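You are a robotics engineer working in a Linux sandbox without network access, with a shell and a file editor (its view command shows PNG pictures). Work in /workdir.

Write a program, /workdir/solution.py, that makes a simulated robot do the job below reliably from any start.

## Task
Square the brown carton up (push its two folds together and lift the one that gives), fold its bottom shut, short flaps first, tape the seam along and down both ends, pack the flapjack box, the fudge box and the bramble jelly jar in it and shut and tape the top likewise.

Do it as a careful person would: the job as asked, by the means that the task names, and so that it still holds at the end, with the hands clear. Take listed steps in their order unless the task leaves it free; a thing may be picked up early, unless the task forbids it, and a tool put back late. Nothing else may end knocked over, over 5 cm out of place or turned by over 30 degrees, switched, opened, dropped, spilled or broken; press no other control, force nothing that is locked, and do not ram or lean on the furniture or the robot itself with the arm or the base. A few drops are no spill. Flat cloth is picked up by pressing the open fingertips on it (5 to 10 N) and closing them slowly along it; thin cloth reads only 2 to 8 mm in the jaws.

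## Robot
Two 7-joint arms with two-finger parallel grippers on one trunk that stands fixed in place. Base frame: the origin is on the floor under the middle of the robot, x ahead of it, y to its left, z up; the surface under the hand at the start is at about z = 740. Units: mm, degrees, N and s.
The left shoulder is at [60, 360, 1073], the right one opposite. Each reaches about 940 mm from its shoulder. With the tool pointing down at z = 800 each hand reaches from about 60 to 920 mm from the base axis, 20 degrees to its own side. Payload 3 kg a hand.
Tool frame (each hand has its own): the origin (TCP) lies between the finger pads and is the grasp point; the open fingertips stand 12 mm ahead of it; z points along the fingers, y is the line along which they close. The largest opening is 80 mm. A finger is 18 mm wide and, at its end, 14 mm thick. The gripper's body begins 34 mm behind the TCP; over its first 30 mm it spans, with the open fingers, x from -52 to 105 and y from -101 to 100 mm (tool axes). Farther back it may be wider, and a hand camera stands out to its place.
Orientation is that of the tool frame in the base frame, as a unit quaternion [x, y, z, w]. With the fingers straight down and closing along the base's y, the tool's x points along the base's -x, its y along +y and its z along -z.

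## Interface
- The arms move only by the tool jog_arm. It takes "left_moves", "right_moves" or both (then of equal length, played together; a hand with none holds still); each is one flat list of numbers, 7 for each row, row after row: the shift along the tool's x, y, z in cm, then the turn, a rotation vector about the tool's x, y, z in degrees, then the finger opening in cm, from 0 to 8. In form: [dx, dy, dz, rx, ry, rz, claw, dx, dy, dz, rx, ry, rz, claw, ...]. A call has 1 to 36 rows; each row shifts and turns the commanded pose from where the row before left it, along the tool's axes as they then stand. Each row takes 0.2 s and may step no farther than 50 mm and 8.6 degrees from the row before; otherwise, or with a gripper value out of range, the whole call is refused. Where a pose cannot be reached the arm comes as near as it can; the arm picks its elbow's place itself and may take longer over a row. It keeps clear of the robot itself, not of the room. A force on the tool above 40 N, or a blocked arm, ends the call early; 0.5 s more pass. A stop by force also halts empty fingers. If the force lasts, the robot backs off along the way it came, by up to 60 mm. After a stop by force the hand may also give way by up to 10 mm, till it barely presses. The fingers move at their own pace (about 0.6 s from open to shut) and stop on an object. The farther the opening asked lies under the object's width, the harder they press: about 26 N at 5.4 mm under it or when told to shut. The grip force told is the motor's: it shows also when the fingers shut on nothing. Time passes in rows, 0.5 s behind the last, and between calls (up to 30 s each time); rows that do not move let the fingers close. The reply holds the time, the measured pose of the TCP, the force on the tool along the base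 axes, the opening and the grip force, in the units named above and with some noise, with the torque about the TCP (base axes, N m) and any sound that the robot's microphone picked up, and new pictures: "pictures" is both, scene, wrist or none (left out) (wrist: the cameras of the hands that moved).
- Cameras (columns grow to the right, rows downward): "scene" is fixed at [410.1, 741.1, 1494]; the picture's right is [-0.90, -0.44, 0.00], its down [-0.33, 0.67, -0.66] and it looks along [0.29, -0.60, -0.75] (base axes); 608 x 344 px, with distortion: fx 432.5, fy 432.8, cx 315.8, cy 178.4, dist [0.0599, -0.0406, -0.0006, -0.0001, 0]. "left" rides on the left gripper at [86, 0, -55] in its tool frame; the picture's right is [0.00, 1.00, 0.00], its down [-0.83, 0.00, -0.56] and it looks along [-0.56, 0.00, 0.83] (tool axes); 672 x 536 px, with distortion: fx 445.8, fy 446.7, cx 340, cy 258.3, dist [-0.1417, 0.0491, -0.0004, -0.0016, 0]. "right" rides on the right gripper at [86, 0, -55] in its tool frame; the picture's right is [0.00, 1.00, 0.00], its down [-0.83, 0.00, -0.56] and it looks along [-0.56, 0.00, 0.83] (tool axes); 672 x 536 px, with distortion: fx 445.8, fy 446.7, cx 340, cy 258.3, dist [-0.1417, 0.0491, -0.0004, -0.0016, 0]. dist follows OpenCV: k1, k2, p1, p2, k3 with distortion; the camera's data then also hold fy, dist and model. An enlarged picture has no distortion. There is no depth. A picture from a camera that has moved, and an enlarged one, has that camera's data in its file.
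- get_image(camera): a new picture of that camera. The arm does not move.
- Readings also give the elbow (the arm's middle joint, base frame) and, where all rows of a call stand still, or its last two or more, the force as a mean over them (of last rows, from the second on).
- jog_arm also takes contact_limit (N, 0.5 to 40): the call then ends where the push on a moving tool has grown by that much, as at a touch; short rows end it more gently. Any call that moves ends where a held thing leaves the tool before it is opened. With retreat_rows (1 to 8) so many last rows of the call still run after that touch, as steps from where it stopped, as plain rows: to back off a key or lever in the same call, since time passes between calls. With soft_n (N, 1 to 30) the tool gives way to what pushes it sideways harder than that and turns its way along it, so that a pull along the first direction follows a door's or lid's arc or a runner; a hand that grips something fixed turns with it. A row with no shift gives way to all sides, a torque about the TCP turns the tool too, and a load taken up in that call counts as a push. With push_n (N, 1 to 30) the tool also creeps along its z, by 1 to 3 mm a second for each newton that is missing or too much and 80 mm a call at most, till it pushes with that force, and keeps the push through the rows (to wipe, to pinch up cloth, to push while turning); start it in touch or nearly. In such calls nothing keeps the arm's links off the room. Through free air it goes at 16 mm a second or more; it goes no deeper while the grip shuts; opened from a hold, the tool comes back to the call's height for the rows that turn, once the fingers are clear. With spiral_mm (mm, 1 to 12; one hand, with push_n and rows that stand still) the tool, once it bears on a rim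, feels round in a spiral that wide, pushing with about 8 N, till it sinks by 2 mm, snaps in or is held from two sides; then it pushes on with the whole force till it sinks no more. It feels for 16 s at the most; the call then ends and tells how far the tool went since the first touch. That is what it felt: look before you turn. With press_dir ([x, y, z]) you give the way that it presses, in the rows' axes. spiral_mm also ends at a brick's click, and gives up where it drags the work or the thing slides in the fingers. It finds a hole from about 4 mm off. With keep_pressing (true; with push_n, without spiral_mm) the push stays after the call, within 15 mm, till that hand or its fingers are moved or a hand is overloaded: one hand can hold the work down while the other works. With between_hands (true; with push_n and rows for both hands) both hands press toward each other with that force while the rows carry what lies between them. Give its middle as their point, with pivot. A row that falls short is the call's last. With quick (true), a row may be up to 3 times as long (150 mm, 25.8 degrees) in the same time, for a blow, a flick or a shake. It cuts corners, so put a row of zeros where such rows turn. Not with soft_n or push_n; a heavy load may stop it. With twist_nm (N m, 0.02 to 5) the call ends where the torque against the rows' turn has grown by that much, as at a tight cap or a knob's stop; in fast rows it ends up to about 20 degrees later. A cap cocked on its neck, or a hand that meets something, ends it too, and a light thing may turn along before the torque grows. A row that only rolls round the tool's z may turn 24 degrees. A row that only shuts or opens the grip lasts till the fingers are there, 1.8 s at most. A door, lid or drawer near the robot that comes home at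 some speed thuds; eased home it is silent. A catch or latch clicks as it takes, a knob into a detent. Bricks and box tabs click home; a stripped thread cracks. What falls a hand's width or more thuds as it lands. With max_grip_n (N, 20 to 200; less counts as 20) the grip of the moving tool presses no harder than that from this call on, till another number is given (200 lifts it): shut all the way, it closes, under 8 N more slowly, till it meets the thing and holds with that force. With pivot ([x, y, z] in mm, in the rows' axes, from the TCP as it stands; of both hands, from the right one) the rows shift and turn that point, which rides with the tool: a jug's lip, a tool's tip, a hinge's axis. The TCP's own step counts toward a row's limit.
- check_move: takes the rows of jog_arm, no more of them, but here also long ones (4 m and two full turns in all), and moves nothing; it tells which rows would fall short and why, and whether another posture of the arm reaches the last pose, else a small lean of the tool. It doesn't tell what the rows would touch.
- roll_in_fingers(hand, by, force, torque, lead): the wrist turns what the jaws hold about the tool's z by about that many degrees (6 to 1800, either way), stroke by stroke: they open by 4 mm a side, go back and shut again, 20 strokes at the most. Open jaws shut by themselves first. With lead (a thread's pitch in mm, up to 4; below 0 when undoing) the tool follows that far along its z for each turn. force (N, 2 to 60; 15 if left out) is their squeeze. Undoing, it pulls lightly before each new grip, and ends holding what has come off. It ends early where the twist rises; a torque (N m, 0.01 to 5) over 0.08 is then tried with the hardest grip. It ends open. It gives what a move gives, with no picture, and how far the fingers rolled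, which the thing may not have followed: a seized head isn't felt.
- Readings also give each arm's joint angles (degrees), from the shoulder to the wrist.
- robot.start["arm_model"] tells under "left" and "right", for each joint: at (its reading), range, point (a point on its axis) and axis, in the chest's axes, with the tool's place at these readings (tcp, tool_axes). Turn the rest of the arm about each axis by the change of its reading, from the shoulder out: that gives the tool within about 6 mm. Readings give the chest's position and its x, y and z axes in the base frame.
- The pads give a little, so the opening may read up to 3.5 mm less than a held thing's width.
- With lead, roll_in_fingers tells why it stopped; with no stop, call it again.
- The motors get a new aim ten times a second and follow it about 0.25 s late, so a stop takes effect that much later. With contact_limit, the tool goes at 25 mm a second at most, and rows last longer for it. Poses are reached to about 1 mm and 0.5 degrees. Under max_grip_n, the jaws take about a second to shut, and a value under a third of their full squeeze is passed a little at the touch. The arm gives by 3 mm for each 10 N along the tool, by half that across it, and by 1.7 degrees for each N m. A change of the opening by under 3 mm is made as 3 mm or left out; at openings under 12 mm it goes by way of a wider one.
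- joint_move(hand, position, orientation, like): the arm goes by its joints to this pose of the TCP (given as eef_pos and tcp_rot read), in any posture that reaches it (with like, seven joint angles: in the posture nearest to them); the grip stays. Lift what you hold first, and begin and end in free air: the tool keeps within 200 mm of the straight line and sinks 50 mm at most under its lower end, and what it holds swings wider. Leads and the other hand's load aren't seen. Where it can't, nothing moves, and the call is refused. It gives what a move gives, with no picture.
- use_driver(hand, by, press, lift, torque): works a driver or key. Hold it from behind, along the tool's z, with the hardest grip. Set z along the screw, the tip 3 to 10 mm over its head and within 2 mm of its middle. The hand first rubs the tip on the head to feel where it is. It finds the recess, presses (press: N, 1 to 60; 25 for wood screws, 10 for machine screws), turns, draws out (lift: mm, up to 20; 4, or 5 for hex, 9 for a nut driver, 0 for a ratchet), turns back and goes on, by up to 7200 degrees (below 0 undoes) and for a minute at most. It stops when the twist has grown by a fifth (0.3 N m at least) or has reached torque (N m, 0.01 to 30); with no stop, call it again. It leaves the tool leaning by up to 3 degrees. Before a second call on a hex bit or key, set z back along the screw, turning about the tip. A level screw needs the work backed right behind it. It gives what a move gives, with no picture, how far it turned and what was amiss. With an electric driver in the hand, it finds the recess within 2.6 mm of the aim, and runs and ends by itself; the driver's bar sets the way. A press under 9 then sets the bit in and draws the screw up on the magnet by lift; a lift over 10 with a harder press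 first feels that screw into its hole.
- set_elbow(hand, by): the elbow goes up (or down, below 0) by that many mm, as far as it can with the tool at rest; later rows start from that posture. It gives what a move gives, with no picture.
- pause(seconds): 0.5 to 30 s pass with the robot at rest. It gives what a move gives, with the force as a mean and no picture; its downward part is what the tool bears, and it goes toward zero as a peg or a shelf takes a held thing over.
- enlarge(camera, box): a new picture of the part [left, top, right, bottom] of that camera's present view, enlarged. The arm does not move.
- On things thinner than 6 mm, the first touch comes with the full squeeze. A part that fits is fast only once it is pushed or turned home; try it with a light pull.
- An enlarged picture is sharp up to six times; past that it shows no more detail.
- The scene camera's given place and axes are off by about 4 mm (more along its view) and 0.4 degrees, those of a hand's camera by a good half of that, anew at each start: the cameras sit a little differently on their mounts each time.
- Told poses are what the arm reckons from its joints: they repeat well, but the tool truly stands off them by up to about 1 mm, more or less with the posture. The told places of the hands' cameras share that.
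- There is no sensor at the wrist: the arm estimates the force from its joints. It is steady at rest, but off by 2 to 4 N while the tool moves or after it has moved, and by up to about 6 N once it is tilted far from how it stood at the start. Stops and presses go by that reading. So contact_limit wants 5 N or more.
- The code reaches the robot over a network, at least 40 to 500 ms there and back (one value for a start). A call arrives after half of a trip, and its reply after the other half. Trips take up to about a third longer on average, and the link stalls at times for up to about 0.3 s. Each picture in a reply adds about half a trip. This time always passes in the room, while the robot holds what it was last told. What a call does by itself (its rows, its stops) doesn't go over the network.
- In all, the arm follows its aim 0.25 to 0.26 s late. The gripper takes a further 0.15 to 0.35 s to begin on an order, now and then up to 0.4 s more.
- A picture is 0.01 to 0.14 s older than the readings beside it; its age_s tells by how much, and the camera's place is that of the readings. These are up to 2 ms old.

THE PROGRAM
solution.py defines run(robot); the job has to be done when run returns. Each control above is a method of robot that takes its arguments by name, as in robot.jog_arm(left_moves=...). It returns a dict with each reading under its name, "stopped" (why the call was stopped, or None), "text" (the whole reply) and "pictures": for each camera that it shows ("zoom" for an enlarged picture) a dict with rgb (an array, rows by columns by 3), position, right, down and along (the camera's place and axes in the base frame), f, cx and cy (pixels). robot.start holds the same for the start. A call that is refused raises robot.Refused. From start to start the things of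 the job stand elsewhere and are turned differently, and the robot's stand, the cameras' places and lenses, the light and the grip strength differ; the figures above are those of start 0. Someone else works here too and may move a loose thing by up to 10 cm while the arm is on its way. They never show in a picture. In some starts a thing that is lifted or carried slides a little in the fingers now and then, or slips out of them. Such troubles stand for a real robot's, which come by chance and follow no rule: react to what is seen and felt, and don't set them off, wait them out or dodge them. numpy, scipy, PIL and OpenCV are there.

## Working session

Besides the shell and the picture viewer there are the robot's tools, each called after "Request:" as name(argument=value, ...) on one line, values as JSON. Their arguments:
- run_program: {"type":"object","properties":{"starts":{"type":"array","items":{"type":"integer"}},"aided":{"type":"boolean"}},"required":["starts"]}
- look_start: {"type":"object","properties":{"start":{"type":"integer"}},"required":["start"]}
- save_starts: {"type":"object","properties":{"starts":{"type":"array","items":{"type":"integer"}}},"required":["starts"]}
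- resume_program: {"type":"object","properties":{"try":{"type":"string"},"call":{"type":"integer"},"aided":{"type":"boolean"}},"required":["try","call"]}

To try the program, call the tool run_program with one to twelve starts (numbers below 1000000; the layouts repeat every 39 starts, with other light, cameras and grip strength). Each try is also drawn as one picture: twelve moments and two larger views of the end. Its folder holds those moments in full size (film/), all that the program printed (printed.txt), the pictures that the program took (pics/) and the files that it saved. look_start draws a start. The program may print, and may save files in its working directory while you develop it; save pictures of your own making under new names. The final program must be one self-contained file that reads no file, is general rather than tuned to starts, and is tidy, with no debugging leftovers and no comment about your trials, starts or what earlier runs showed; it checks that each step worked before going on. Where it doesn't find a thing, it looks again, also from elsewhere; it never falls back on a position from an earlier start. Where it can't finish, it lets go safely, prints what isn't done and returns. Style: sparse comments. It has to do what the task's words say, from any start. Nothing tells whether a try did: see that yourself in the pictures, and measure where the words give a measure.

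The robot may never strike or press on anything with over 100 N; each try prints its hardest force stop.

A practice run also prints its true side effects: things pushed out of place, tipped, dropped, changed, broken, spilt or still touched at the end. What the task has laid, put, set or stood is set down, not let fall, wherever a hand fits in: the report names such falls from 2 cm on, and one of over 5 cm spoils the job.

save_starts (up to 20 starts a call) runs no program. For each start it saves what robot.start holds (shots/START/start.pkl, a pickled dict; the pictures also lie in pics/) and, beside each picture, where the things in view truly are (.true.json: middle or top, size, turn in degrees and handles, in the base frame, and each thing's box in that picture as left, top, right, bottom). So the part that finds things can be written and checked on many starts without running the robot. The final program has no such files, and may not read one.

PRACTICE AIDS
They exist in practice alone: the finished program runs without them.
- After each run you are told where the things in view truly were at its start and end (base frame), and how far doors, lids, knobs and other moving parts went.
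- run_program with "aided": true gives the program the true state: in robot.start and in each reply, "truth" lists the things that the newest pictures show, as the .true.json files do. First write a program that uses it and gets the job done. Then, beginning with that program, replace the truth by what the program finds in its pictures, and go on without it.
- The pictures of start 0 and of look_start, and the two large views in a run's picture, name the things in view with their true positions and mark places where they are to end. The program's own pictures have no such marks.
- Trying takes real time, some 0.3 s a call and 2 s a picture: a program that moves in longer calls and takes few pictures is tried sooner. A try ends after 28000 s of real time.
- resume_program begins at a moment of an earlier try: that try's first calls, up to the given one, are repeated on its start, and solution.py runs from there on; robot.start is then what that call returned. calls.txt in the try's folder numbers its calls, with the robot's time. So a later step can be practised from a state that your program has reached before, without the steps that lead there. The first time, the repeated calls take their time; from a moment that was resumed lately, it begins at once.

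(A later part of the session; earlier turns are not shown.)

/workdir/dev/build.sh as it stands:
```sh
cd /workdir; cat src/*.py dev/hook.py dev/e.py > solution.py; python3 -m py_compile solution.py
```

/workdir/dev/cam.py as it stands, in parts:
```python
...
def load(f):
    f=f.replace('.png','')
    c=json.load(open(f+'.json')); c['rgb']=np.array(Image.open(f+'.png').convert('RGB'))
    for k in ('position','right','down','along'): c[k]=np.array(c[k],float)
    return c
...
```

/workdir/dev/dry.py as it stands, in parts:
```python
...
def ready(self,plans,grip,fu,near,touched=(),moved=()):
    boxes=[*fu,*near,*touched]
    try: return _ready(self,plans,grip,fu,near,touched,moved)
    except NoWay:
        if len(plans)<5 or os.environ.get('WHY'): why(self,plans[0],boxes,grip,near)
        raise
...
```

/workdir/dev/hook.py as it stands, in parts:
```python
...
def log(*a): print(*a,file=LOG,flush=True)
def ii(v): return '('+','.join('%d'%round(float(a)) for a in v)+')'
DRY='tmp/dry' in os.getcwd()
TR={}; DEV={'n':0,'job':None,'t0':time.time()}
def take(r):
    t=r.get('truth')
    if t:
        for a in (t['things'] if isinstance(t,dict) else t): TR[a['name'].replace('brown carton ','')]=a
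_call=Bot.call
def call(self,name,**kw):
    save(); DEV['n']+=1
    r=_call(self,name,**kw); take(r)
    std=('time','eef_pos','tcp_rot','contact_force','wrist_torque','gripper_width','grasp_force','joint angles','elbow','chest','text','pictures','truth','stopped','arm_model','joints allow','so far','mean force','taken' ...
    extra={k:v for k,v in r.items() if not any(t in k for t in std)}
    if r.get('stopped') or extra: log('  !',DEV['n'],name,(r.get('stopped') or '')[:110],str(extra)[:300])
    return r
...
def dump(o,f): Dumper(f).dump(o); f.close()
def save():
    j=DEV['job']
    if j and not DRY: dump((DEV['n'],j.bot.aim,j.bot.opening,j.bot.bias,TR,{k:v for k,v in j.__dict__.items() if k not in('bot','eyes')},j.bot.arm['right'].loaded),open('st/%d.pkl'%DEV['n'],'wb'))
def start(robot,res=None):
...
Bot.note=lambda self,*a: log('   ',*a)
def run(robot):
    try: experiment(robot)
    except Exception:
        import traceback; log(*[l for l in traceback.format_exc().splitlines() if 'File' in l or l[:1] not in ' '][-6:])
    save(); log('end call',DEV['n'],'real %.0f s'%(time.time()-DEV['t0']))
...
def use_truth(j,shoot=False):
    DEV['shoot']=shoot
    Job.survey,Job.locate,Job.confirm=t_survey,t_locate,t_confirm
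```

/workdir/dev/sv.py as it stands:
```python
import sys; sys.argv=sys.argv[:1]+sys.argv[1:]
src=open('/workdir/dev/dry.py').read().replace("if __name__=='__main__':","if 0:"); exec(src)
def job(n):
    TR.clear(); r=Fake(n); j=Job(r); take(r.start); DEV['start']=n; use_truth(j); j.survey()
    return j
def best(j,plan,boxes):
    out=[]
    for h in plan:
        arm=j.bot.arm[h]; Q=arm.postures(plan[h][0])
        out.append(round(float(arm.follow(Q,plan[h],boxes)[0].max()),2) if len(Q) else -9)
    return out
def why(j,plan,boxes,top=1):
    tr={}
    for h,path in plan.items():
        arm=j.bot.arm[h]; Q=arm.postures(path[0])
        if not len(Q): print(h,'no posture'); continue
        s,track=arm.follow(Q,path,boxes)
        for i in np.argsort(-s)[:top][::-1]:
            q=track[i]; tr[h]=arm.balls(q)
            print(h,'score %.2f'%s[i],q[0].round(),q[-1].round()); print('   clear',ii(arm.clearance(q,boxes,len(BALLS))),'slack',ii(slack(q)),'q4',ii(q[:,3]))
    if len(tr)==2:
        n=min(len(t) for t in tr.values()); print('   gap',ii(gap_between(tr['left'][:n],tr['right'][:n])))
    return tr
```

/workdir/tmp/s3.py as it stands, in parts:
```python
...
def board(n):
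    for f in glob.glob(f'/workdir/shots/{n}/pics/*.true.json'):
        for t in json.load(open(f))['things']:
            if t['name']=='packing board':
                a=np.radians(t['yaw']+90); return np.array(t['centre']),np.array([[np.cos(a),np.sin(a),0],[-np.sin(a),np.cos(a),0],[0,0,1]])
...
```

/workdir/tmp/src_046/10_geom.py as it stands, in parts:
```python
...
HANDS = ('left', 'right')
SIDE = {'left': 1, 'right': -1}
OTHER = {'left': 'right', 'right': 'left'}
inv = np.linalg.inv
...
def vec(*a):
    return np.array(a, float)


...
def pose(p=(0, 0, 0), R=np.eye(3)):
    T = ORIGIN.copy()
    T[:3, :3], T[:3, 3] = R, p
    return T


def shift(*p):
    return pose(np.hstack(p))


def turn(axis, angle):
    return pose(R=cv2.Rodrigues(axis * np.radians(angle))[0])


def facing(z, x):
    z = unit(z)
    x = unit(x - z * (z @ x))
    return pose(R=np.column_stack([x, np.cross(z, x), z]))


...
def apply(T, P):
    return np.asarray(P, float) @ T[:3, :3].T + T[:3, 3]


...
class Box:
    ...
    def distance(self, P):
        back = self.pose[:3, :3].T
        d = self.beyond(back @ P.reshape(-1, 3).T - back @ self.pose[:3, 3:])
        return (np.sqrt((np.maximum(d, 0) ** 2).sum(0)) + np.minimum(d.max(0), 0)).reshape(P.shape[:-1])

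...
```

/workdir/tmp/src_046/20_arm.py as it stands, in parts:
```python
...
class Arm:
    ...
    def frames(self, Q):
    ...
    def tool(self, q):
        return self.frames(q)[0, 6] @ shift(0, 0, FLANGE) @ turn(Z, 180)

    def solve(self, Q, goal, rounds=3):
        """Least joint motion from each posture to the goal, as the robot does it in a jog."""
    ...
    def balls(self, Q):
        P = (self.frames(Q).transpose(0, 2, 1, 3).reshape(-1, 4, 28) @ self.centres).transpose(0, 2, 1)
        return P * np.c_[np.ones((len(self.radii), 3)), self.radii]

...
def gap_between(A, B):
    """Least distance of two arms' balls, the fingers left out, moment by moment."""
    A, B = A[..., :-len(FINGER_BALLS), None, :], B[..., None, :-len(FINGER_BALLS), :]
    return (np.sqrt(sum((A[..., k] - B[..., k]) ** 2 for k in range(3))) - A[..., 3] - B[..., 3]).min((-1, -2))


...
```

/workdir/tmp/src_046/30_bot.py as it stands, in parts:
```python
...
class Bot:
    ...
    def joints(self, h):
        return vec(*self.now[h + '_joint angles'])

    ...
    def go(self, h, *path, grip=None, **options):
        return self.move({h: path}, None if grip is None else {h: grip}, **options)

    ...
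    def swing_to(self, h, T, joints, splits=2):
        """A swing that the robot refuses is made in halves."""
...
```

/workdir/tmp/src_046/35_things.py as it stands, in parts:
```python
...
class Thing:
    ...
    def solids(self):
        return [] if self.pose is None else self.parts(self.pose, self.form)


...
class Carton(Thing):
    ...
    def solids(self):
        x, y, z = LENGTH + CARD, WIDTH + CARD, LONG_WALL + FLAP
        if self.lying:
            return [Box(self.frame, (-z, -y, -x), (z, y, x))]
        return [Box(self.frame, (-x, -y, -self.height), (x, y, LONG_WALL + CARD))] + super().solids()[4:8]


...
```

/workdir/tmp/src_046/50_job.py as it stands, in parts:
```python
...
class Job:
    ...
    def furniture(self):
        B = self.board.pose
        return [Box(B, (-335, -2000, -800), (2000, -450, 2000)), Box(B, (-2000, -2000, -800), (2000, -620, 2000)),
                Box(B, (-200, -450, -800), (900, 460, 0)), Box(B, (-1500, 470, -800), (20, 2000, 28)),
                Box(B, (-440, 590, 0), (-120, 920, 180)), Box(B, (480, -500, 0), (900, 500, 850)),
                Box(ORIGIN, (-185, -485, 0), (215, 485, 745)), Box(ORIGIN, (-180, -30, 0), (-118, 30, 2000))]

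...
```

```bash
cd /workdir && python3 - <<'E'
p='dev/hook.py'; s=open(p).read()
s=s.replace('''    save(); DEV['n']+=1
    r=_call(self,name,**kw); take(r)
''','''    save(); DEV['n']+=1; DEV['last']=None
    q0={h:self.joints(h) for h in HANDS}; T0=dict(self.aim)
    try: r=_call(self,name,**kw)
    finally: DEV['last']=time.time()
    take(r)
    if DEV['n']>900 or time.time()-DEV['t0']>DEV['limit']: log('WATCHDOG calls/time'); os._exit(1)
    if name=='jog_arm' and not DRY:
        for h in HANDS:
            if h+'_moves' in kw:
                q,T=q0[h],T0[h]
                for m in np.reshape(kw[h+'_moves'],(-1,7)): T=T@pose(m[:3]*10,cv2.Rodrigues(np.radians(m[3:6]))[0]); q=self.arm[h].solve(q,T,2)[0][0]
                DEV['dev']=self.joints(h)-q
                if np.abs(self.joints(h)-q).max()>8: log('  ! %d swerve'%DEV['n'],h,ii(q0[h]),ii(q),ii(self.joints(h)),'other',ii(self.joints(OTHER[h])),'gap %d %d'%(gap_between(self.arm[h].balls(q0[h]),self.arm[OTHER[h]].balls(q0[OTHER[h]]))[0],gap_between(self.arm[h].balls(q),self.arm[OTHER[h]].balls(self.joints(OTHER[h])))[0]))
''')
s=s.replace("'t0':time.time()}","'t0':time.time(),'last':time.time(),'limit':4200}")
s=s.replace('''def run(robot):
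    try: experiment''','''def watchdog():
    while True:
        time.sleep(5); last=DEV['last']
        if last and time.time()-last>400: log('WATCHDOG compute'); os._exit(1)
def run(robot):
    import threading; threading.Thread(target=watchdog,daemon=True).start()
    try: experiment''')
open(p,'w').write(s)
E
cat > dev/e.py <<'E'
def experiment(robot):
    DEV['limit']=420
    j=start(robot); use_truth(j); j.survey(); b=j.bot; n=DEV['start']; rng=np.random.default_rng(n); D=[]
    boxes=j.furniture()+j.solids()
    gap=lambda: gap_between(b.arm['left'].balls(b.joints('left')),b.arm['right'].balls(b.joints('right')))[0]
    def to(h,*q):
        try: b.swing_to(h,b.arm[h].tool(vec(*q)),vec(*q),0); log('to',h,ii(q),ii(b.joints(h)-q),'gap %d'%gap()); return True
        except Trouble as e: log('fail',h,ii(b.joints(h)),ii(q),'gap at end %d'%gap_between(b.arm[h].balls(vec(*q)),b.arm[OTHER[h]].balls(b.joints(OTHER[h])))[0])
    def jog(h,d,step=15):
        q0=b.joints(h); t0=b.now['time']
        try: b.go(h,shift(d)@b.aim[h],step=step)
        except Trouble as e: log(e)
        D.append((h,q0,b.joints(h),b.joints(OTHER[h]),DEV.get('dev'))); log(h,ii(d),ii(b.joints(h)),'dev',ii(DEV.get('dev',[0])),'gap %d'%gap(),'%.1f s'%(b.now['time']-t0))
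    if n==7:
        to('right',36,-2,-32,122,-2,76,0); jog('right',-200*Z,45); jog('right',200*Z,45); jog('right',-200*Z,45); b.go('right',b.aim['right'],grip=45); jog('right',200*Z,45)
    elif n==28:
        to('right',-57,-32,85,132,29,61,-64); to('left',34,10,-7,126,2,45,-83); jog('left',-100*Z)
        for k in range(3): jog('right',-18*Z)
    if n in (7,28): return
    h='left' if n==8 else 'right'; g=OTHER[h]; arm=b.arm[h]
    to('right',-57,-32,85,132,29,61,-64)
    for k in range(9):
        if time.time()-DEV['t0']>300: break
        b.ready([{a:[shift(430,SIDE[a]*220,1100)@turn(Z,rng.uniform(-90,90))@turn(Y,rng.uniform(-25,25))@facing(-Z,-X)] for a in HANDS} for _ in range(4)],{},j.furniture(),[])
        b.go(g,shift(0,SIDE[h]*170,rng.uniform(-60,60))@b.aim[g]); log('trial',ii(b.joints(h)),ii(b.joints(g)))
        d=min(120,max(0,gap()-90)); jog(h,-SIDE[h]*d*Y,40)
        for i in range(8):
            if gap()<12 or np.abs(DEV.get('dev',[0])).max()>8: break
            jog(h,-SIDE[h]*15*Y)
        jog(h,SIDE[h]*100*Y,40)
    pickle.dump(D,open('D.pkl','wb'))
E
sh dev/build.sh; for n in 7 28 16 8; do timeout 60 python3 dev/dry.py $n | tail -3; done
```

```text
right (0,0,200) (39,-2,-35,122,-2,76,0) dev (0) gap 459 1.7 s
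end call 6 real 0 s

right (0,0,-18) (-65,-32,96,134,32,54,-65) dev (0) gap 90 1.1 s
end call 6 real 0 s

right (0,-100,0) (-36,-63,48,156,49,59,-20) dev (0) gap 103 1.3 s
end call 92 real 1 s

left (0,100,0) (30,-26,-3,144,14,55,-66) dev (0) gap 100 1.3 s
end call 97 real 1 s
```

Request:
run_program(starts=[7,28,16,8], aided=true)

```text
start 7: the program ran to its end; ended at 8 s after 6 calls; force stops 0; side effects: none; picture: runs/048_start7/film.png
truly, at the start (base frame, mm): brown carton middle [528.0, 66.0, 754.0], turned -85.0 degrees; flapjack box middle [540.0, 322.0, 772.0], turned -89.0 degrees; brown carton inside top [483.0, 62.0, 835.0], turned -85.0 degrees; fudge box middle [432.0, 341.0, 770.0], turned 152.0 degrees; bramble jelly jar middle [653.0, 454.0, 765.0], turned 2.0 degrees; brown carton back bottom flap middle [451.0, -101.0, 763.0], turned to 0.0 degrees (shut 90.0, open 0.0); brown carton back wall middle [542.0, -93.0, 763.0], turned to 178.0 degrees (shut 90.0, open 0.0); brown carton front bottom flap middle [437.0, 58.0, 754.0], turned to 0.0 degrees (shut 90.0, open 0.0); brown carton left bottom flap middle [437.0, 93.0, 760.0], turned to 0.0 degrees (shut 90.0, open 0.0); brown carton left wall middle [524.0, 101.0, 760.0], turned to 2.0 degrees (shut 90.0, open 0.0); packing board middle [570.0, -7.0, 746.0], turned -90.0 degrees; brown carton back top flap middle [633.0, -85.0, 763.0], turned to 0.0 degrees (shut 90.0, open 0.0); brown carton front top flap middle [619.0, 75.0, 754.0], turned to 0.0 degrees (shut 90.0, open 0.0); brown carton left top flap middle [611.0, 109.0, 760.0], turned to 0.0 degrees (shut 90.0, open 0.0); blue tape gun middle [574.0, -310.0, 781.0], turned 5.0 degrees
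truly, at the end (base frame, mm): brown carton middle [528.0, 66.0, 754.0], turned -85.0 degrees; flapjack box middle [540.0, 322.0, 772.0], turned -89.0 degrees; brown carton inside top [483.0, 62.0, 835.0], turned -85.0 degrees; fudge box middle [432.0, 341.0, 770.0], turned 152.0 degrees; bramble jelly jar middle [653.0, 454.0, 765.0], turned 2.0 degrees; blue tape gun middle [574.0, -310.0, 781.0], turned 5.0 degrees; brown carton right wall middle [546.0, -128.0, 757.0], turned to 2.0 degrees (shut 90.0, open 0.0); brown carton right bottom flap middle [459.0, -136.0, 757.0], turned to -0.0 degrees (shut 90.0, open 0.0); brown carton back wall middle [542.0, -93.0, 763.0], turned to 178.0 degrees (shut 90.0, open 0.0); brown carton right top flap middle [633.0, -120.0, 757.0], turned to -0.0 degrees (shut 90.0, open 0.0); brown carton back bottom flap middle [451.0, -101.0, 763.0], turned to 0.0 degrees (shut 90.0, open 0.0); brown carton back top flap middle [633.0, -85.0, 763.0], turned to 0.0 degrees (shut 90.0, open 0.0); brown carton left bottom flap middle [437.0, 93.0, 760.0], turned to 0.0 degrees (shut 90.0, open 0.0); packing board middle [570.0, -7.0, 746.0], turned -90.0 degrees; brown carton left wall middle [524.0, 101.0, 760.0], turned to 2.0 degrees (shut 90.0, open 0.0); brown carton front bottom flap middle [437.0, 58.0, 754.0], turned to 0.0 degrees (shut 90.0, open 0.0)
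truly, parts that move: brown carton back bottom flap turns from 90 (shut) to 0 (open) degrees: 0 at the start, 0 to 0 on the way, 0 at the end; brown carton back wall turns from 90 (shut) to 0 (open) degrees: 178 at the start, 178 to 178 on the way, 178 at the end; brown carton front bottom flap turns from 90 (shut) to 0 (open) degrees: 0 at the start, 0 to 0 on the way, 0 at the end; brown carton left bottom flap turns from 90 (shut) to 0 (open) degrees: 0 at the start, 0 to 0 on the way, 0 at the end; brown carton left wall turns from 90 (shut) to 0 (open) degrees: 2 at the start, 2 to 2 on the way, 2 at the end; brown carton back top flap turns from 90 (shut) to 0 (open) degrees: 0 at the start, 0 to 0 on the way, 0 at the end; brown carton front top flap turns from 90 (shut) to 0 (open) degrees: 0 at the start, 0 to 0 on the way, 0 at the end; brown carton left top flap turns from 90 (shut) to 0 (open) degrees: 0 at the start, 0 to 0 on the way, 0 at the end

start 28: the program ran to its end; ended at 12 s after 6 calls; force stops 0; side effects: none; picture: runs/048_start28/film.png
truly, at the start (base frame, mm): brown carton middle [571.0, 149.0, 754.0], turned -90.0 degrees; flapjack box middle [565.0, 413.0, 772.0], turned 34.0 degrees; brown carton inside top [527.0, 149.0, 835.0], turned -90.0 degrees; fudge box middle [431.0, 345.0, 770.0], turned -49.0 degrees; bramble jelly jar middle [579.0, 304.0, 783.0], turned 102.0 degrees; brown carton left bottom flap middle [484.0, 184.0, 760.0], turned to 0.0 degrees (shut 90.0, open 0.0); brown carton back wall middle [572.0, -11.0, 763.0], turned to 178.0 degrees (shut 90.0, open 0.0); brown carton back bottom flap middle [481.0, -11.0, 763.0], turned to 0.0 degrees (shut 90.0, open 0.0); brown carton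 back top flap middle [663.0, -11.0, 763.0], turned to 0.0 degrees (shut 90.0, open 0.0); packing board middle [572.0, 49.0, 746.0], turned -90.0 degrees; brown carton front bottom flap middle [480.0, 149.0, 754.0], turned to 0.0 degrees (shut 90.0, open 0.0); brown carton left wall middle [571.0, 184.0, 760.0], turned to 2.0 degrees (shut 90.0, open 0.0); brown carton front top flap middle [663.0, 149.0, 754.0], turned to 0.0 degrees (shut 90.0, open 0.0); brown carton left top flap middle [659.0, 184.0, 760.0], turned to 0.0 degrees (shut 90.0, open 0.0); blue tape gun middle [577.0, -254.0, 781.0], turned 5.0 degrees; orange middle [280.0, 728.0, 832.0], turned -86.0 degrees
truly, at the end (base frame, mm): brown carton middle [571.0, 149.0, 754.0], turned -90.0 degrees; flapjack box middle [565.0, 413.0, 772.0], turned 34.0 degrees; brown carton inside top [527.0, 149.0, 835.0], turned -90.0 degrees; fudge box middle [431.0, 345.0, 770.0], turned -49.0 degrees; bramble jelly jar middle [579.0, 304.0, 783.0], turned 102.0 degrees; brown carton left wall middle [571.0, 184.0, 760.0], turned to 2.0 degrees (shut 90.0, open 0.0); brown carton front bottom flap middle [480.0, 149.0, 754.0], turned to 0.0 degrees (shut 90.0, open 0.0); packing board middle [572.0, 49.0, 746.0], turned -90.0 degrees; brown carton left bottom flap middle [484.0, 184.0, 760.0], turned to 0.0 degrees (shut 90.0, open 0.0); brown carton back wall middle [572.0, -11.0, 763.0], turned to 178.0 degrees (shut 90.0, open 0.0); brown carton front top flap middle [663.0, 149.0, 754.0], turned to 0.0 degrees (shut 90.0, open 0.0); brown carton left top flap middle [659.0, 184.0, 760.0], turned to 0.0 degrees (shut 90.0, open 0.0); brown carton back bottom flap middle [481.0, -11.0, 763.0], turned to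 0.0 degrees (shut 90.0, open 0.0); brown carton right wall middle [572.0, -46.0, 757.0], turned to 2.0 degrees (shut 90.0, open 0.0); brown carton back top flap middle [663.0, -11.0, 763.0], turned to 0.0 degrees (shut 90.0, open 0.0); brown carton right bottom flap middle [485.0, -46.0, 757.0], turned to -0.0 degrees (shut 90.0, open 0.0)
truly, parts that move: brown carton left bottom flap turns from 90 (shut) to 0 (open) degrees: 0 at the start, 0 to 0 on the way, 0 at the end; brown carton back wall turns from 90 (shut) to 0 (open) degrees: 178 at the start, 178 to 178 on the way, 178 at the end; brown carton back bottom flap turns from 90 (shut) to 0 (open) degrees: 0 at the start, 0 to 0 on the way, 0 at the end; brown carton back top flap turns from 90 (shut) to 0 (open) degrees: 0 at the start, 0 to 0 on the way, 0 at the end; brown carton front bottom flap turns from 90 (shut) to 0 (open) degrees: 0 at the start, 0 to 0 on the way, 0 at the end; brown carton left wall turns from 90 (shut) to 0 (open) degrees: 2 at the start, 2 to 2 on the way, 2 at the end; brown carton front top flap turns from 90 (shut) to 0 (open) degrees: 0 at the start, 0 to 0 on the way, 0 at the end; brown carton left top flap turns from 90 (shut) to 0 (open) degrees: 0 at the start, 0 to 0 on the way, 0 at the end

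start 16: the program ran to its end; ended at 128 s after 91 calls; force stops 0; side effects: none; picture: runs/048_start16/film.png
truly, at the start (base frame, mm): brown carton middle [730.0, 102.0, 754.0], turned -90.0 degrees; flapjack box middle [738.0, 379.0, 772.0], turned -61.0 degrees; brown carton inside top [685.0, 102.0, 835.0], turned -90.0 degrees; fudge box middle [615.0, 343.0, 770.0], turned -107.0 degrees; bramble jelly jar middle [797.0, 262.0, 783.0], turned -31.0 degrees; brown carton back bottom flap middle [640.0, -58.0, 763.0], turned to 0.0 degrees (shut 90.0, open 0.0); brown carton back wall middle [731.0, -58.0, 763.0], turned to 178.0 degrees (shut 90.0, open 0.0); blue tape gun middle [736.0, -301.0, 781.0], turned 5.0 degrees; packing board middle [731.0, 2.0, 746.0], turned -90.0 degrees; brown carton back top flap middle [822.0, -57.0, 763.0], turned to 0.0 degrees (shut 90.0, open 0.0); brown carton front bottom flap middle [639.0, 101.0, 754.0], turned to 0.0 degrees (shut 90.0, open 0.0); brown carton left bottom flap middle [642.0, 137.0, 760.0], turned to 0.0 degrees (shut 90.0, open 0.0); brown carton left wall middle [730.0, 137.0, 760.0], turned to 2.0 degrees (shut 90.0, open 0.0); brown carton front top flap middle [821.0, 103.0, 754.0], turned to 0.0 degrees (shut 90.0, open 0.0); brown carton left top flap middle [817.0, 138.0, 760.0], turned to 0.0 degrees (shut 90.0, open 0.0)
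truly, at the end (base frame, mm): brown carton middle [730.0, 102.0, 754.0], turned -90.0 degrees; flapjack box middle [738.0, 379.0, 772.0], turned -61.0 degrees; brown carton inside top [685.0, 102.0, 835.0], turned -90.0 degrees; fudge box middle [615.0, 343.0, 770.0], turned -107.0 degrees; bramble jelly jar middle [797.0, 262.0, 783.0], turned -31.0 degrees; brown carton front bottom flap middle [639.0, 101.0, 754.0], turned to 0.0 degrees (shut 90.0, open 0.0); brown carton left bottom flap middle [642.0, 137.0, 760.0], turned to 0.0 degrees (shut 90.0, open 0.0); brown carton back bottom flap middle [640.0, -58.0, 763.0], turned to 0.0 degrees (shut 90.0, open 0.0); brown carton right bottom flap middle [644.0, -94.0, 757.0], turned to -0.0 degrees (shut 90.0, open 0.0)
truly, parts that move: brown carton back bottom flap turns from 90 (shut) to 0 (open) degrees: 0 at the start, 0 to 0 on the way, 0 at the end; brown carton back wall turns from 90 (shut) to 0 (open) degrees: 178 at the start, 178 to 178 on the way, 178 at the end; brown carton back top flap turns from 90 (shut) to 0 (open) degrees: 0 at the start, 0 to 0 on the way, 0 at the end; brown carton front bottom flap turns from 90 (shut) to 0 (open) degrees: 0 at the start, 0 to 0 on the way, 0 at the end; brown carton left bottom flap turns from 90 (shut) to 0 (open) degrees: 0 at the start, 0 to 0 on the way, 0 at the end; brown carton left wall turns from 90 (shut) to 0 (open) degrees: 2 at the start, 2 to 2 on the way, 2 at the end; brown carton front top flap turns from 90 (shut) to 0 (open) degrees: 0 at the start, 0 to 0 on the way, 0 at the end; brown carton left top flap turns from 90 (shut) to 0 (open) degrees: 0 at the start, 0 to 0 on the way, 0 at the end

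start 8: the program ran to its end; ended at 129 s after 88 calls; force stops 0; side effects: none; picture: runs/048_start8/film.png
truly, at the start (base frame, mm): brown carton middle [722.0, 178.0, 754.0], turned -89.0 degrees; flapjack box middle [724.0, 437.0, 772.0], turned 2.0 degrees; brown carton inside top [678.0, 177.0, 835.0], turned -89.0 degrees; fudge box middle [601.0, 402.0, 770.0], turned -137.0 degrees; bramble jelly jar middle [811.0, 344.0, 783.0], turned -159.0 degrees; brown carton back bottom flap middle [632.0, 17.0, 763.0], turned to 0.0 degrees (shut 90.0, open 0.0); brown carton right bottom flap middle [637.0, -18.0, 757.0], turned to -0.0 degrees (shut 90.0, open 0.0); brown carton back wall middle [724.0, 18.0, 763.0], turned to 178.0 degrees (shut 90.0, open 0.0); brown carton back top flap middle [815.0, 19.0, 763.0], turned to 0.0 degrees (shut 90.0, open 0.0); packing board middle [723.0, 78.0, 746.0], turned -89.0 degrees; blue tape gun middle [729.0, -225.0, 781.0], turned 6.0 degrees; brown carton front bottom flap middle [631.0, 177.0, 754.0], turned to 0.0 degrees (shut 90.0, open 0.0); brown carton left bottom flap middle [634.0, 212.0, 760.0], turned to 0.0 degrees (shut 90.0, open 0.0); brown carton left wall middle [722.0, 213.0, 760.0], turned to 2.0 degrees (shut 90.0, open 0.0); brown carton front top flap middle [813.0, 179.0, 754.0], turned to 0.0 degrees (shut 90.0, open 0.0); brown carton left top flap middle [809.0, 214.0, 760.0], turned to 0.0 degrees (shut 90.0, open 0.0)
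truly, at the end (base frame, mm): brown carton middle [722.0, 178.0, 754.0], turned -89.0 degrees; flapjack box middle [724.0, 437.0, 772.0], turned 2.0 degrees; brown carton inside top [678.0, 177.0, 835.0], turned -89.0 degrees; fudge box middle [601.0, 402.0, 770.0], turned -137.0 degrees; bramble jelly jar middle [811.0, 344.0, 783.0], turned -159.0 degrees; brown carton front bottom flap middle [631.0, 177.0, 754.0], turned to 0.0 degrees (shut 90.0, open 0.0); brown carton left bottom flap middle [634.0, 212.0, 760.0], turned to 0.0 degrees (shut 90.0, open 0.0); brown carton back bottom flap middle [632.0, 17.0, 763.0], turned to 0.0 degrees (shut 90.0, open 0.0); brown carton right bottom flap middle [637.0, -18.0, 757.0], turned to -0.0 degrees (shut 90.0, open 0.0)
truly, parts that move: brown carton back bottom flap turns from 90 (shut) to 0 (open) degrees: 0 at the start, 0 to 0 on the way, 0 at the end; brown carton right bottom flap turns from 90 (shut) to 0 (open) degrees: -0 at the start, -0 to -0 on the way, -0 at the end; brown carton back wall turns from 90 (shut) to 0 (open) degrees: 178 at the start, 178 to 178 on the way, 178 at the end; brown carton back top flap turns from 90 (shut) to 0 (open) degrees: 0 at the start, 0 to 0 on the way, 0 at the end; brown carton front bottom flap turns from 90 (shut) to 0 (open) degrees: 0 at the start, 0 to 0 on the way, 0 at the end; brown carton left bottom flap turns from 90 (shut) to 0 (open) degrees: 0 at the start, 0 to 0 on the way, 0 at the end; brown carton left wall turns from 90 (shut) to 0 (open) degrees: 2 at the start, 2 to 2 on the way, 2 at the end; brown carton front top flap turns from 90 (shut) to 0 (open) degrees: 0 at the start, 0 to 0 on the way, 0 at the end
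```

```bash
cd /workdir; for n in 7 28 16 8; do echo "== $n"; grep -v "ready" runs/048_start$n/log.txt | awk '/^(left|right) \(/ && /dev \(0,0,0,0,0,0,0\)/ && (FILENAME!~/xx/) {printf "%s ",$(NF-2); next} {print}' | cut -c1-260; done
```

```text
== 7
to right (36,-2,-32,122,-2,76,0) (-20,0,20,0,1,0,-1) gap 457
  ! 2 jog_arm stopped in row 5 (right hand): the arm was blocked; the commanded pose is now the measured one {'the right forearm leant on something, up to 61 N': ''}
a move was stopped in row 5 (right hand): the arm was blocked
right (0,0,-200) (15,13,-11,130,2,53,-2) dev (0,-4,0,0,-2,5,1) gap 426 2.1 s
  ! 3 swerve right (15,13,-11,130,2,53,-2) (16,-3,-11,119,-2,81,0) (15,13,-10,131,1,53,-2) other (1,-34,5,160,3,54,3) gap 426 465
  ! 3 jog_arm stopped in row 2 (right hand): the arm was blocked; the commanded pose is now the measured one {'the right forearm leant on something, up to 38 N': ''}
a move was stopped in row 2 (right hand): the arm was blocked
right (0,0,200) (15,13,-10,131,1,53,-2) dev (-1,16,1,12,3,-28,-2) gap 423 0.9 s
  ! 4 swerve right (15,13,-10,131,1,53,-2) (12,41,-7,124,7,31,-6) (15,13,-10,130,1,53,-2) other (1,-34,5,160,3,54,3) gap 423 427
  ! 4 jog_arm stopped in row 2 (right hand): the arm was blocked; the commanded pose is now the measured one {'the right forearm leant on something, up to 32 N': ''}
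a move was stopped in row 2 (right hand): the arm was blocked
right (0,0,-200) (15,13,-10,130,1,53,-2) dev (3,-28,-4,6,-6,22,3) gap 423 0.9 s
  ! 5 jog_arm  {'the right forearm leant on something, up to 25 N': ''}
  ! 6 swerve right (15,13,-10,130,1,53,-2) (16,-4,-11,119,-2,81,0) (15,13,-10,131,1,53,-2) other (1,-34,5,159,3,54,3) gap 423 461
  ! 6 jog_arm stopped in row 2 (right hand): the arm was blocked (forearm on something outside); the commanded pose is now t {'the right forearm leant on something, up to 29 N': ''}
a move was stopped in row 2 (right hand): the arm was blocked (forearm on something outside)
right (0,0,200) (15,13,-10,131,1,53,-2) dev (-1,16,0,12,3,-28,-2) gap 422 0.8 s
end call 6 real 8 s
== 28
to right (-57,-32,85,132,29,61,-64) (0,-1,0,0,1,0,-1) gap 245
to left (34,10,-7,126,2,45,-83) (-3,0,3,0,-1,0,0) gap 81
left (0,0,-100) (32,21,-5,127,4,32,-84) dev (2,0,-2,0,1,0,-1) gap 116 2.1 s
108 99 90 end call 6 real 13 s
== 16
to right (-57,-32,85,132,29,61,-64) (0,-1,0,0,1,0,-1) gap 237
trial (-57,-71,59,138,49,91,51) (11,-16,28,127,5,65,48)
27 right (0,15,0) (-53,-66,59,137,46,87,56) dev (4,5,0,1,-4,-4,3) gap 26 1.3 s
  ! 7 swerve right (-53,-66,59,137,46,87,56) (-53,-66,60,136,46,88,57) (-47,-58,59,137,40,82,62) other (11,-16,28,128,6,65,48) gap 26 21
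right (0,15,0) (-47,-58,59,137,40,82,62) dev (6,8,-1,1,-6,-6,5) gap 31 1.2 s
86 trial (-46,-32,50,132,36,92,29) (25,-17,13,128,6,64,-25)
99 86 73 61 right (0,15,0) (-44,-30,61,126,43,89,41) dev (-1,-1,1,0,0,0,0) gap 47 0.9 s
35 21 8 right (0,-100,0) (-44,-32,54,130,40,91,35) dev (-1,-1,0,0,1,0,0) gap 95 1.4 s
  ! 23 swerve left (18,-16,8,130,-12,85,-34) (25,1,18,106,-8,95,-19) (142,-17,-90,105,-20,99,-7) other (-27,-28,47,132,5,81,-53) gap 161 14
trial (-27,-28,47,132,5,81,-53) (142,-17,-90,105,-20,99,-7)
12   ! 25 swerve right (-27,-28,47,132,5,81,-53) (-27,-27,49,131,5,81,-51) (-11,-22,36,131,-2,81,-44) other (142,-17,-90,106,-20,99,-7) gap 12 -2
right (0,15,0) (-11,-22,36,131,-2,81,-44) dev (16,6,-13,0,-7,0,7) gap -2 1.5 s
right (0,-100,0) (-13,-27,26,138,-5,78,-56) dev (1,0,-1,0,0,0,0) gap 86 1.3 s
trial (-11,-28,30,137,8,74,-42) (109,-14,-69,124,-4,70,48)
89 75 60 44 30 16 2 right (0,-100,0) (-10,-27,31,136,9,74,-40) dev (-1,0,0,0,0,0,0) gap 101 1.4 s
trial (-6,-43,26,156,30,47,-30) (84,-18,-36,121,-18,75,100)
right (0,16,0) (-7,-43,28,155,31,46,-28) dev (-1,0,1,0,1,0,0) gap 90 0.9 s
76 60 46 31 16 right (0,15,0) (-7,-38,39,149,32,44,-17) dev (-1,0,1,0,1,0,-1) gap 1 1.0 s
right (0,-100,0) (-6,-43,26,156,31,46,-29) dev (1,0,-1,0,-1,0,0) gap 101 1.3 s
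trial (-17,-31,33,139,16,73,-16) (114,-17,-70,121,-13,76,23)
74 right (0,15,0) (-16,-30,34,138,16,73,-14) dev (0,0,0,0,0,0,1) gap 58 1.0 s
right (0,15,0) (-16,-29,36,137,16,72,-12) dev (0,0,0,0,0,0,1) gap 43 0.9 s
29 15 right (0,15,0) (-14,-26,39,134,17,72,-8) dev (0,0,-1,0,0,0,0) gap 5 1.0 s
99 trial (-26,-32,38,138,25,77,30) (96,-25,-50,135,-30,57,51)
right (0,17,0) (-27,-32,41,136,26,77,32) dev (-1,0,1,0,1,0,0) gap 91 1.0 s
80 69 57 43 29 right (0,15,0) (-26,-27,50,130,28,76,42) dev (-1,0,1,0,0,0,0) gap 17 1.0 s
5 88 trial (-35,-41,44,141,35,76,70) (116,-10,-78,116,4,82,42)
81 68 53 42 right (0,15,0) (-34,-40,50,137,38,75,77) dev (-1,0,1,0,0,1,0) gap 29 1.0 s
20 12 8 76 trial (-13,-47,35,156,25,46,4) (113,-20,-67,118,-14,80,26)
66 51 37 right (0,15,0) (-13,-45,41,152,26,46,9) dev (-1,0,1,0,1,0,0) gap 21 0.9 s
9 106 end call 91 real 156 s
== 8
to right (-57,-32,85,132,29,61,-64) (0,-1,0,0,1,0,-1) gap 261
trial (11,-12,11,125,-2,91,-9) (-58,-54,72,122,58,97,29)
84 74   ! 7 swerve left (12,-11,12,124,-1,91,-8) (12,-10,13,123,-1,91,-7) (24,-10,2,123,-2,91,-5) other (-58,-54,72,122,58,97,29) gap 74 62
left (0,-15,0) (24,-10,2,123,-2,91,-5) dev (11,0,-11,0,-2,0,2) gap 62 1.5 s
left (0,100,0) (22,-16,-7,129,-8,90,-14) dev (3,0,-3,0,0,0,1) gap 146 1.3 s
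trial (18,-25,1,139,4,70,34) (-62,-40,84,111,35,98,-17)
66 52 38 25   ! 16 swerve left (20,-22,5,137,5,70,39) (21,-21,6,136,6,69,40) (35,-21,-7,136,1,69,44) other (-62,-40,83,111,35,98,-17) gap 25 13
left (0,-15,0) (35,-21,-7,136,1,69,44) dev (15,0,-13,0,-5,0,4) gap 13 1.4 s
left (0,100,0) (31,-29,-15,141,-4,71,36) dev (1,0,-1,0,0,0,0) gap 100 1.3 s
trial (50,-34,-28,145,-12,62,-42) (-56,-50,72,118,49,95,9)
left (0,-30,0) (53,-32,-27,144,-11,61,-39) dev (1,0,-1,0,-1,0,1) gap 89 0.9 s
76 62 47 32 19 5 102 trial (36,-27,-14,140,-5,69,27) (-38,-52,66,136,55,67,-35)
91 78 67 55 45 37 left (0,-15,0) (48,-18,-14,133,-2,68,38) dev (8,0,-7,0,-2,0,2) gap 29 1.3 s
  ! 39 swerve left (48,-18,-14,133,-2,68,38) (49,-17,-13,131,-2,67,39) (70,-19,-32,131,-8,68,44) other (-38,-52,66,136,56,67,-36) gap 29 15
left (0,-15,0) (70,-19,-32,131,-8,68,44) dev (21,-3,-19,0,-7,1,6) gap 15 1.5 s
88 trial (72,-22,-44,128,-17,89,-2) (-52,-46,68,112,40,97,-11)
68 54 40   ! 47 swerve left (74,-19,-42,126,-14,88,-1) (75,-17,-42,125,-13,88,-1) (85,-21,-51,125,-16,89,3) other (-52,-46,68,112,40,97,-11) gap 40 24
left (0,-15,0) (85,-21,-51,125,-16,89,3) dev (11,-4,-9,0,-3,1,4) gap 25 1.3 s
124 trial (58,-38,-30,147,-31,63,66) (-38,-60,67,133,49,68,14)
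65 51 left (0,-15,0) (61,-35,-29,146,-30,62,69) dev (1,0,-1,0,0,0,0) gap 37 0.9 s
24 10 103 trial (2,-28,23,141,-5,68,101) (-54,-64,65,121,55,96,85)
40 left (0,-15,0) (9,-26,18,140,-8,69,106) dev (7,1,-6,0,-3,1,3) gap 27 1.3 s
  ! 63 swerve left (9,-26,18,140,-8,69,106) (10,-25,19,138,-8,69,107) (30,-23,1,138,-16,71,114) other (-54,-64,65,121,55,96,85) gap 27 16
left (0,-15,0) (30,-23,1,138,-16,71,114) dev (21,2,-19,0,-8,2,7) gap 15 1.5 s
left (0,100,0) (24,-32,-6,145,-20,69,104) dev (-1,0,1,0,1,0,-1) gap 106 1.3 s
trial (55,-31,-29,140,-16,71,-10) (-30,-30,65,135,36,58,-54)
93 80 67 55 44 left (0,-15,0) (62,-20,-26,132,-9,69,-3) dev (2,0,-2,0,-1,0,1) gap 32 0.9 s
23 15   ! 76 swerve left (63,-16,-24,129,-7,68,-2) (64,-14,-24,128,-6,68,-1) (93,-21,-50,128,-17,70,8) other (-30,-30,65,136,36,58,-54) gap 15 7
left (0,-15,0) (93,-21,-50,128,-17,70,8) dev (30,-7,-26,0,-11,2,9) gap 8 1.6 s
76 trial (82,-60,-55,145,-37,70,-34) (-26,-30,56,127,31,70,-65)
left (0,-87,0) (93,-50,-57,141,-34,63,-27) dev (0,1,0,0,0,0,0) gap 90 1.4 s
76 left (0,-15,0) (98,-47,-58,139,-33,60,-25) dev (0,0,0,0,-1,0,0) gap 62 1.7 s
47 33 19 left (0,-15,0) (107,-39,-62,134,-30,57,-23) dev (0,-1,0,0,-1,1,1) gap 5 1.0 s
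101 end call 88 real 157 s
```

```bash
cd /workdir && cat > tmp/s6.py <<'E'
import sys; sys.argv=sys.argv[:1]
exec(open('/workdir/dev/sv.py').read())
j=job(7); A=j.bot.arm
q=vec(15,13,-10.5,130.5,1,53,-2); P=A['right'].balls(q)[0]; Pb=apply(inv(j.board.pose),P[:,:3]); d=j.furniture()[0].distance(P[:,:3].copy())-P[:,3]
print([(int(a),round(d[a]),ii(Pb[a]),ii(P[a,:3])) for a in np.argsort(d)[:4]])
def chain(h,q):
    T=A[h].frames(q)[0]; t=A[h].tool(q)
    return [T[1,:3,3],T[3,:3,3],T[5,:3,3],T[6,:3,3],t[:3,3]]
def seg(a,b,c,d):
    s=np.linspace(0,1,25)[:,None]; return np.linalg.norm((a+s*(b-a))[:,None]-(c+s*(d-c))[None],axis=-1).min()
rows=[]
for n in (16,8):
    for h,q0,q1,qo,dev in pickle.load(open('/workdir/runs/048_start%d/D.pkl'%n,'rb')):
        for q,sw in ((q1-dev,np.abs(dev).max()>3),):
            a,b=chain(h,q),chain(OTHER[h],qo); M=np.array([[seg(a[i],a[i+1],b[k],b[k+1]) for k in range(4)] for i in range(4)])
            Pa,Pb=A[h].balls(q)[0][:-3],A[OTHER[h]].balls(qo)[0][:-3]; G=np.linalg.norm(Pa[:,None,:3]-Pb[None,:,:3],axis=-1)-Pa[:,None,3]-Pb[None,:,3]
            a=chain(h,q1); M2=np.array([[seg(a[i],a[i+1],b[k],b[k+1]) for k in range(4)] for i in range(4)])
            rows.append((sw,n,round(G.min()),np.unravel_index(G.argmin(),G.shape),M,M2,G[:20,:20].min(),G[20:,20:].min(),min(G[:20,20:].min(),G[20:,:20].min())))
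for sw in (True,False):
    print('swerve',sw)
    for r in sorted([r for r in rows if r[0]==sw],key=lambda r:r[4][:2,:2].min())[:16]: print(r[1],r[2],ii(r[3]),'UU UF FU FF',ii(r[4][:2,:2].ravel()),'after',ii(r[5][:2,:2].ravel()),'F-H',ii([r[4][1,2],r[4][2,1],r[4][1,3],r[4][3,1]]),'HH',ii([r[4][2,2],r[4][3,3]]),ii(r[6:]))
E
python3 tmp/s6.py
```

```text
[(7, 9, '(-356,-388,613)', '(214,-395,1365)'), (26, 32, '(-15,-397,183)', '(555,-404,935)'), (27, 34, '(-6,-395,215)', '(564,-402,967)'), (6, 48, '(-359,-349,611)', '(211,-356,1363)')]
swerve True
16 -2 (17,17) UU UF FU FF (638,517,547,209) after (675,531,560,217) F-H (162,194,162,194) HH (117,117) (-2,53,9)
8 8 (26,35) UU UF FU FF (615,525,524,226) after (646,537,541,237) F-H (208,194,208,185) HH (145,125) (43,8,8)
8 16 (17,14) UU UF FU FF (453,437,428,229) after (477,459,455,236) F-H (229,202,248,202) HH (190,189) (16,36,55)
8 14 (27,23) UU UF FU FF (511,489,456,234) after (528,502,469,239) F-H (234,198,255,197) HH (188,188) (24,14,27)
8 29 (17,14) UU UF FU FF (443,429,420,238) after (454,439,432,240) F-H (238,215,258,215) HH (205,204) (29,47,67)
16 22 (14,22) UU UF FU FF (449,411,446,240) after (477,430,470,247) F-H (206,240,205,274) HH (204,212) (26,43,22)
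8 16 (26,25) UU UF FU FF (552,491,522,242) after (567,501,540,250) F-H (231,226,231,220) HH (184,149) (53,16,51)
8 25 (22,34) UU UF FU FF (548,503,519,242) after (558,514,532,247) F-H (228,228,226,228) HH (185,177) (56,25,50)
16 21 (14,22) UU UF FU FF (432,399,431,246) after (449,409,447,252) F-H (213,248,211,288) HH (212,227) (31,55,21)
8 30 (26,34) UU UF FU FF (548,491,522,252) after (555,495,529,255) F-H (242,238,243,232) HH (198,164) (62,30,65)
8 63 (22,14) UU UF FU FF (465,448,455,257) after (472,454,462,259) F-H (256,247,265,248) HH (226,226) (63,79,63)
8 146 (22,14) UU UF FU FF (483,471,492,345) after (486,473,495,346) F-H (344,339,352,340) HH (325,325) (150,169,146)
swerve False
16 13 (17,17) UU UF FU FF (638,521,557,222) after (638,521,557,222) F-H (174,208,174,208) HH (132,132) (13,68,17)
8 6 (25,34) UU UF FU FF (525,503,465,238) after (525,502,465,237) F-H (238,185,258,184) HH (179,149) (9,6,18)
8 15 (22,14) UU UF FU FF (622,531,533,240) after (622,531,534,240) F-H (222,206,222,198) HH (159,140) (55,20,15)
16 2 (25,27) UU UF FU FF (690,576,552,245) after (690,576,552,245) F-H (214,203,214,203) HH (147,145) (49,2,52)
8 26 (27,23) UU UF FU FF (514,492,463,247) after (514,492,463,246) F-H (247,212,266,212) HH (203,202) (38,26,35)
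16 9 (24,26) UU UF FU FF (574,464,554,250) after (575,464,554,250) F-H (194,250,190,268) HH (192,117) (14,9,20)
8 42 (17,14) UU UF FU FF (443,431,424,251) after (443,431,424,250) F-H (251,229,270,229) HH (220,218) (42,59,79)
8 19 (25,34) UU UF FU FF (529,507,474,252) after (528,507,474,251) F-H (252,199,271,199) HH (194,164) (22,19,30)
8 23 (22,14) UU UF FU FF (629,536,543,253) after (628,536,543,253) F-H (235,218,235,211) HH (173,155) (64,33,23)
16 17 (25,27) UU UF FU FF (691,579,562,257) after (691,580,561,256) F-H (225,218,225,217) HH (162,160) (63,17,67)
8 40 (22,34) UU UF FU FF (553,512,529,257) after (553,511,529,257) F-H (243,240,241,240) HH (200,192) (70,40,63)
16 27 (14,22) UU UF FU FF (431,397,431,257) after (431,397,431,257) F-H (224,260,223,302) HH (224,242) (43,69,27)
8 39 (27,23) UU UF FU FF (516,495,471,260) after (516,495,470,260) F-H (260,227,278,227) HH (218,217) (52,39,45)
16 22 (24,26) UU UF FU FF (574,465,557,262) after (574,466,557,262) F-H (206,262,202,280) HH (205,131) (26,22,31)
8 36 (26,34) UU UF FU FF (551,494,528,265) after (551,494,528,265) F-H (255,250,256,245) HH (213,179) (75,36,78)
8 34 (25,34) UU UF FU FF (531,511,483,265) after (531,510,482,264) F-H (265,214,284,214) HH (209,179) (36,34,43)
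```

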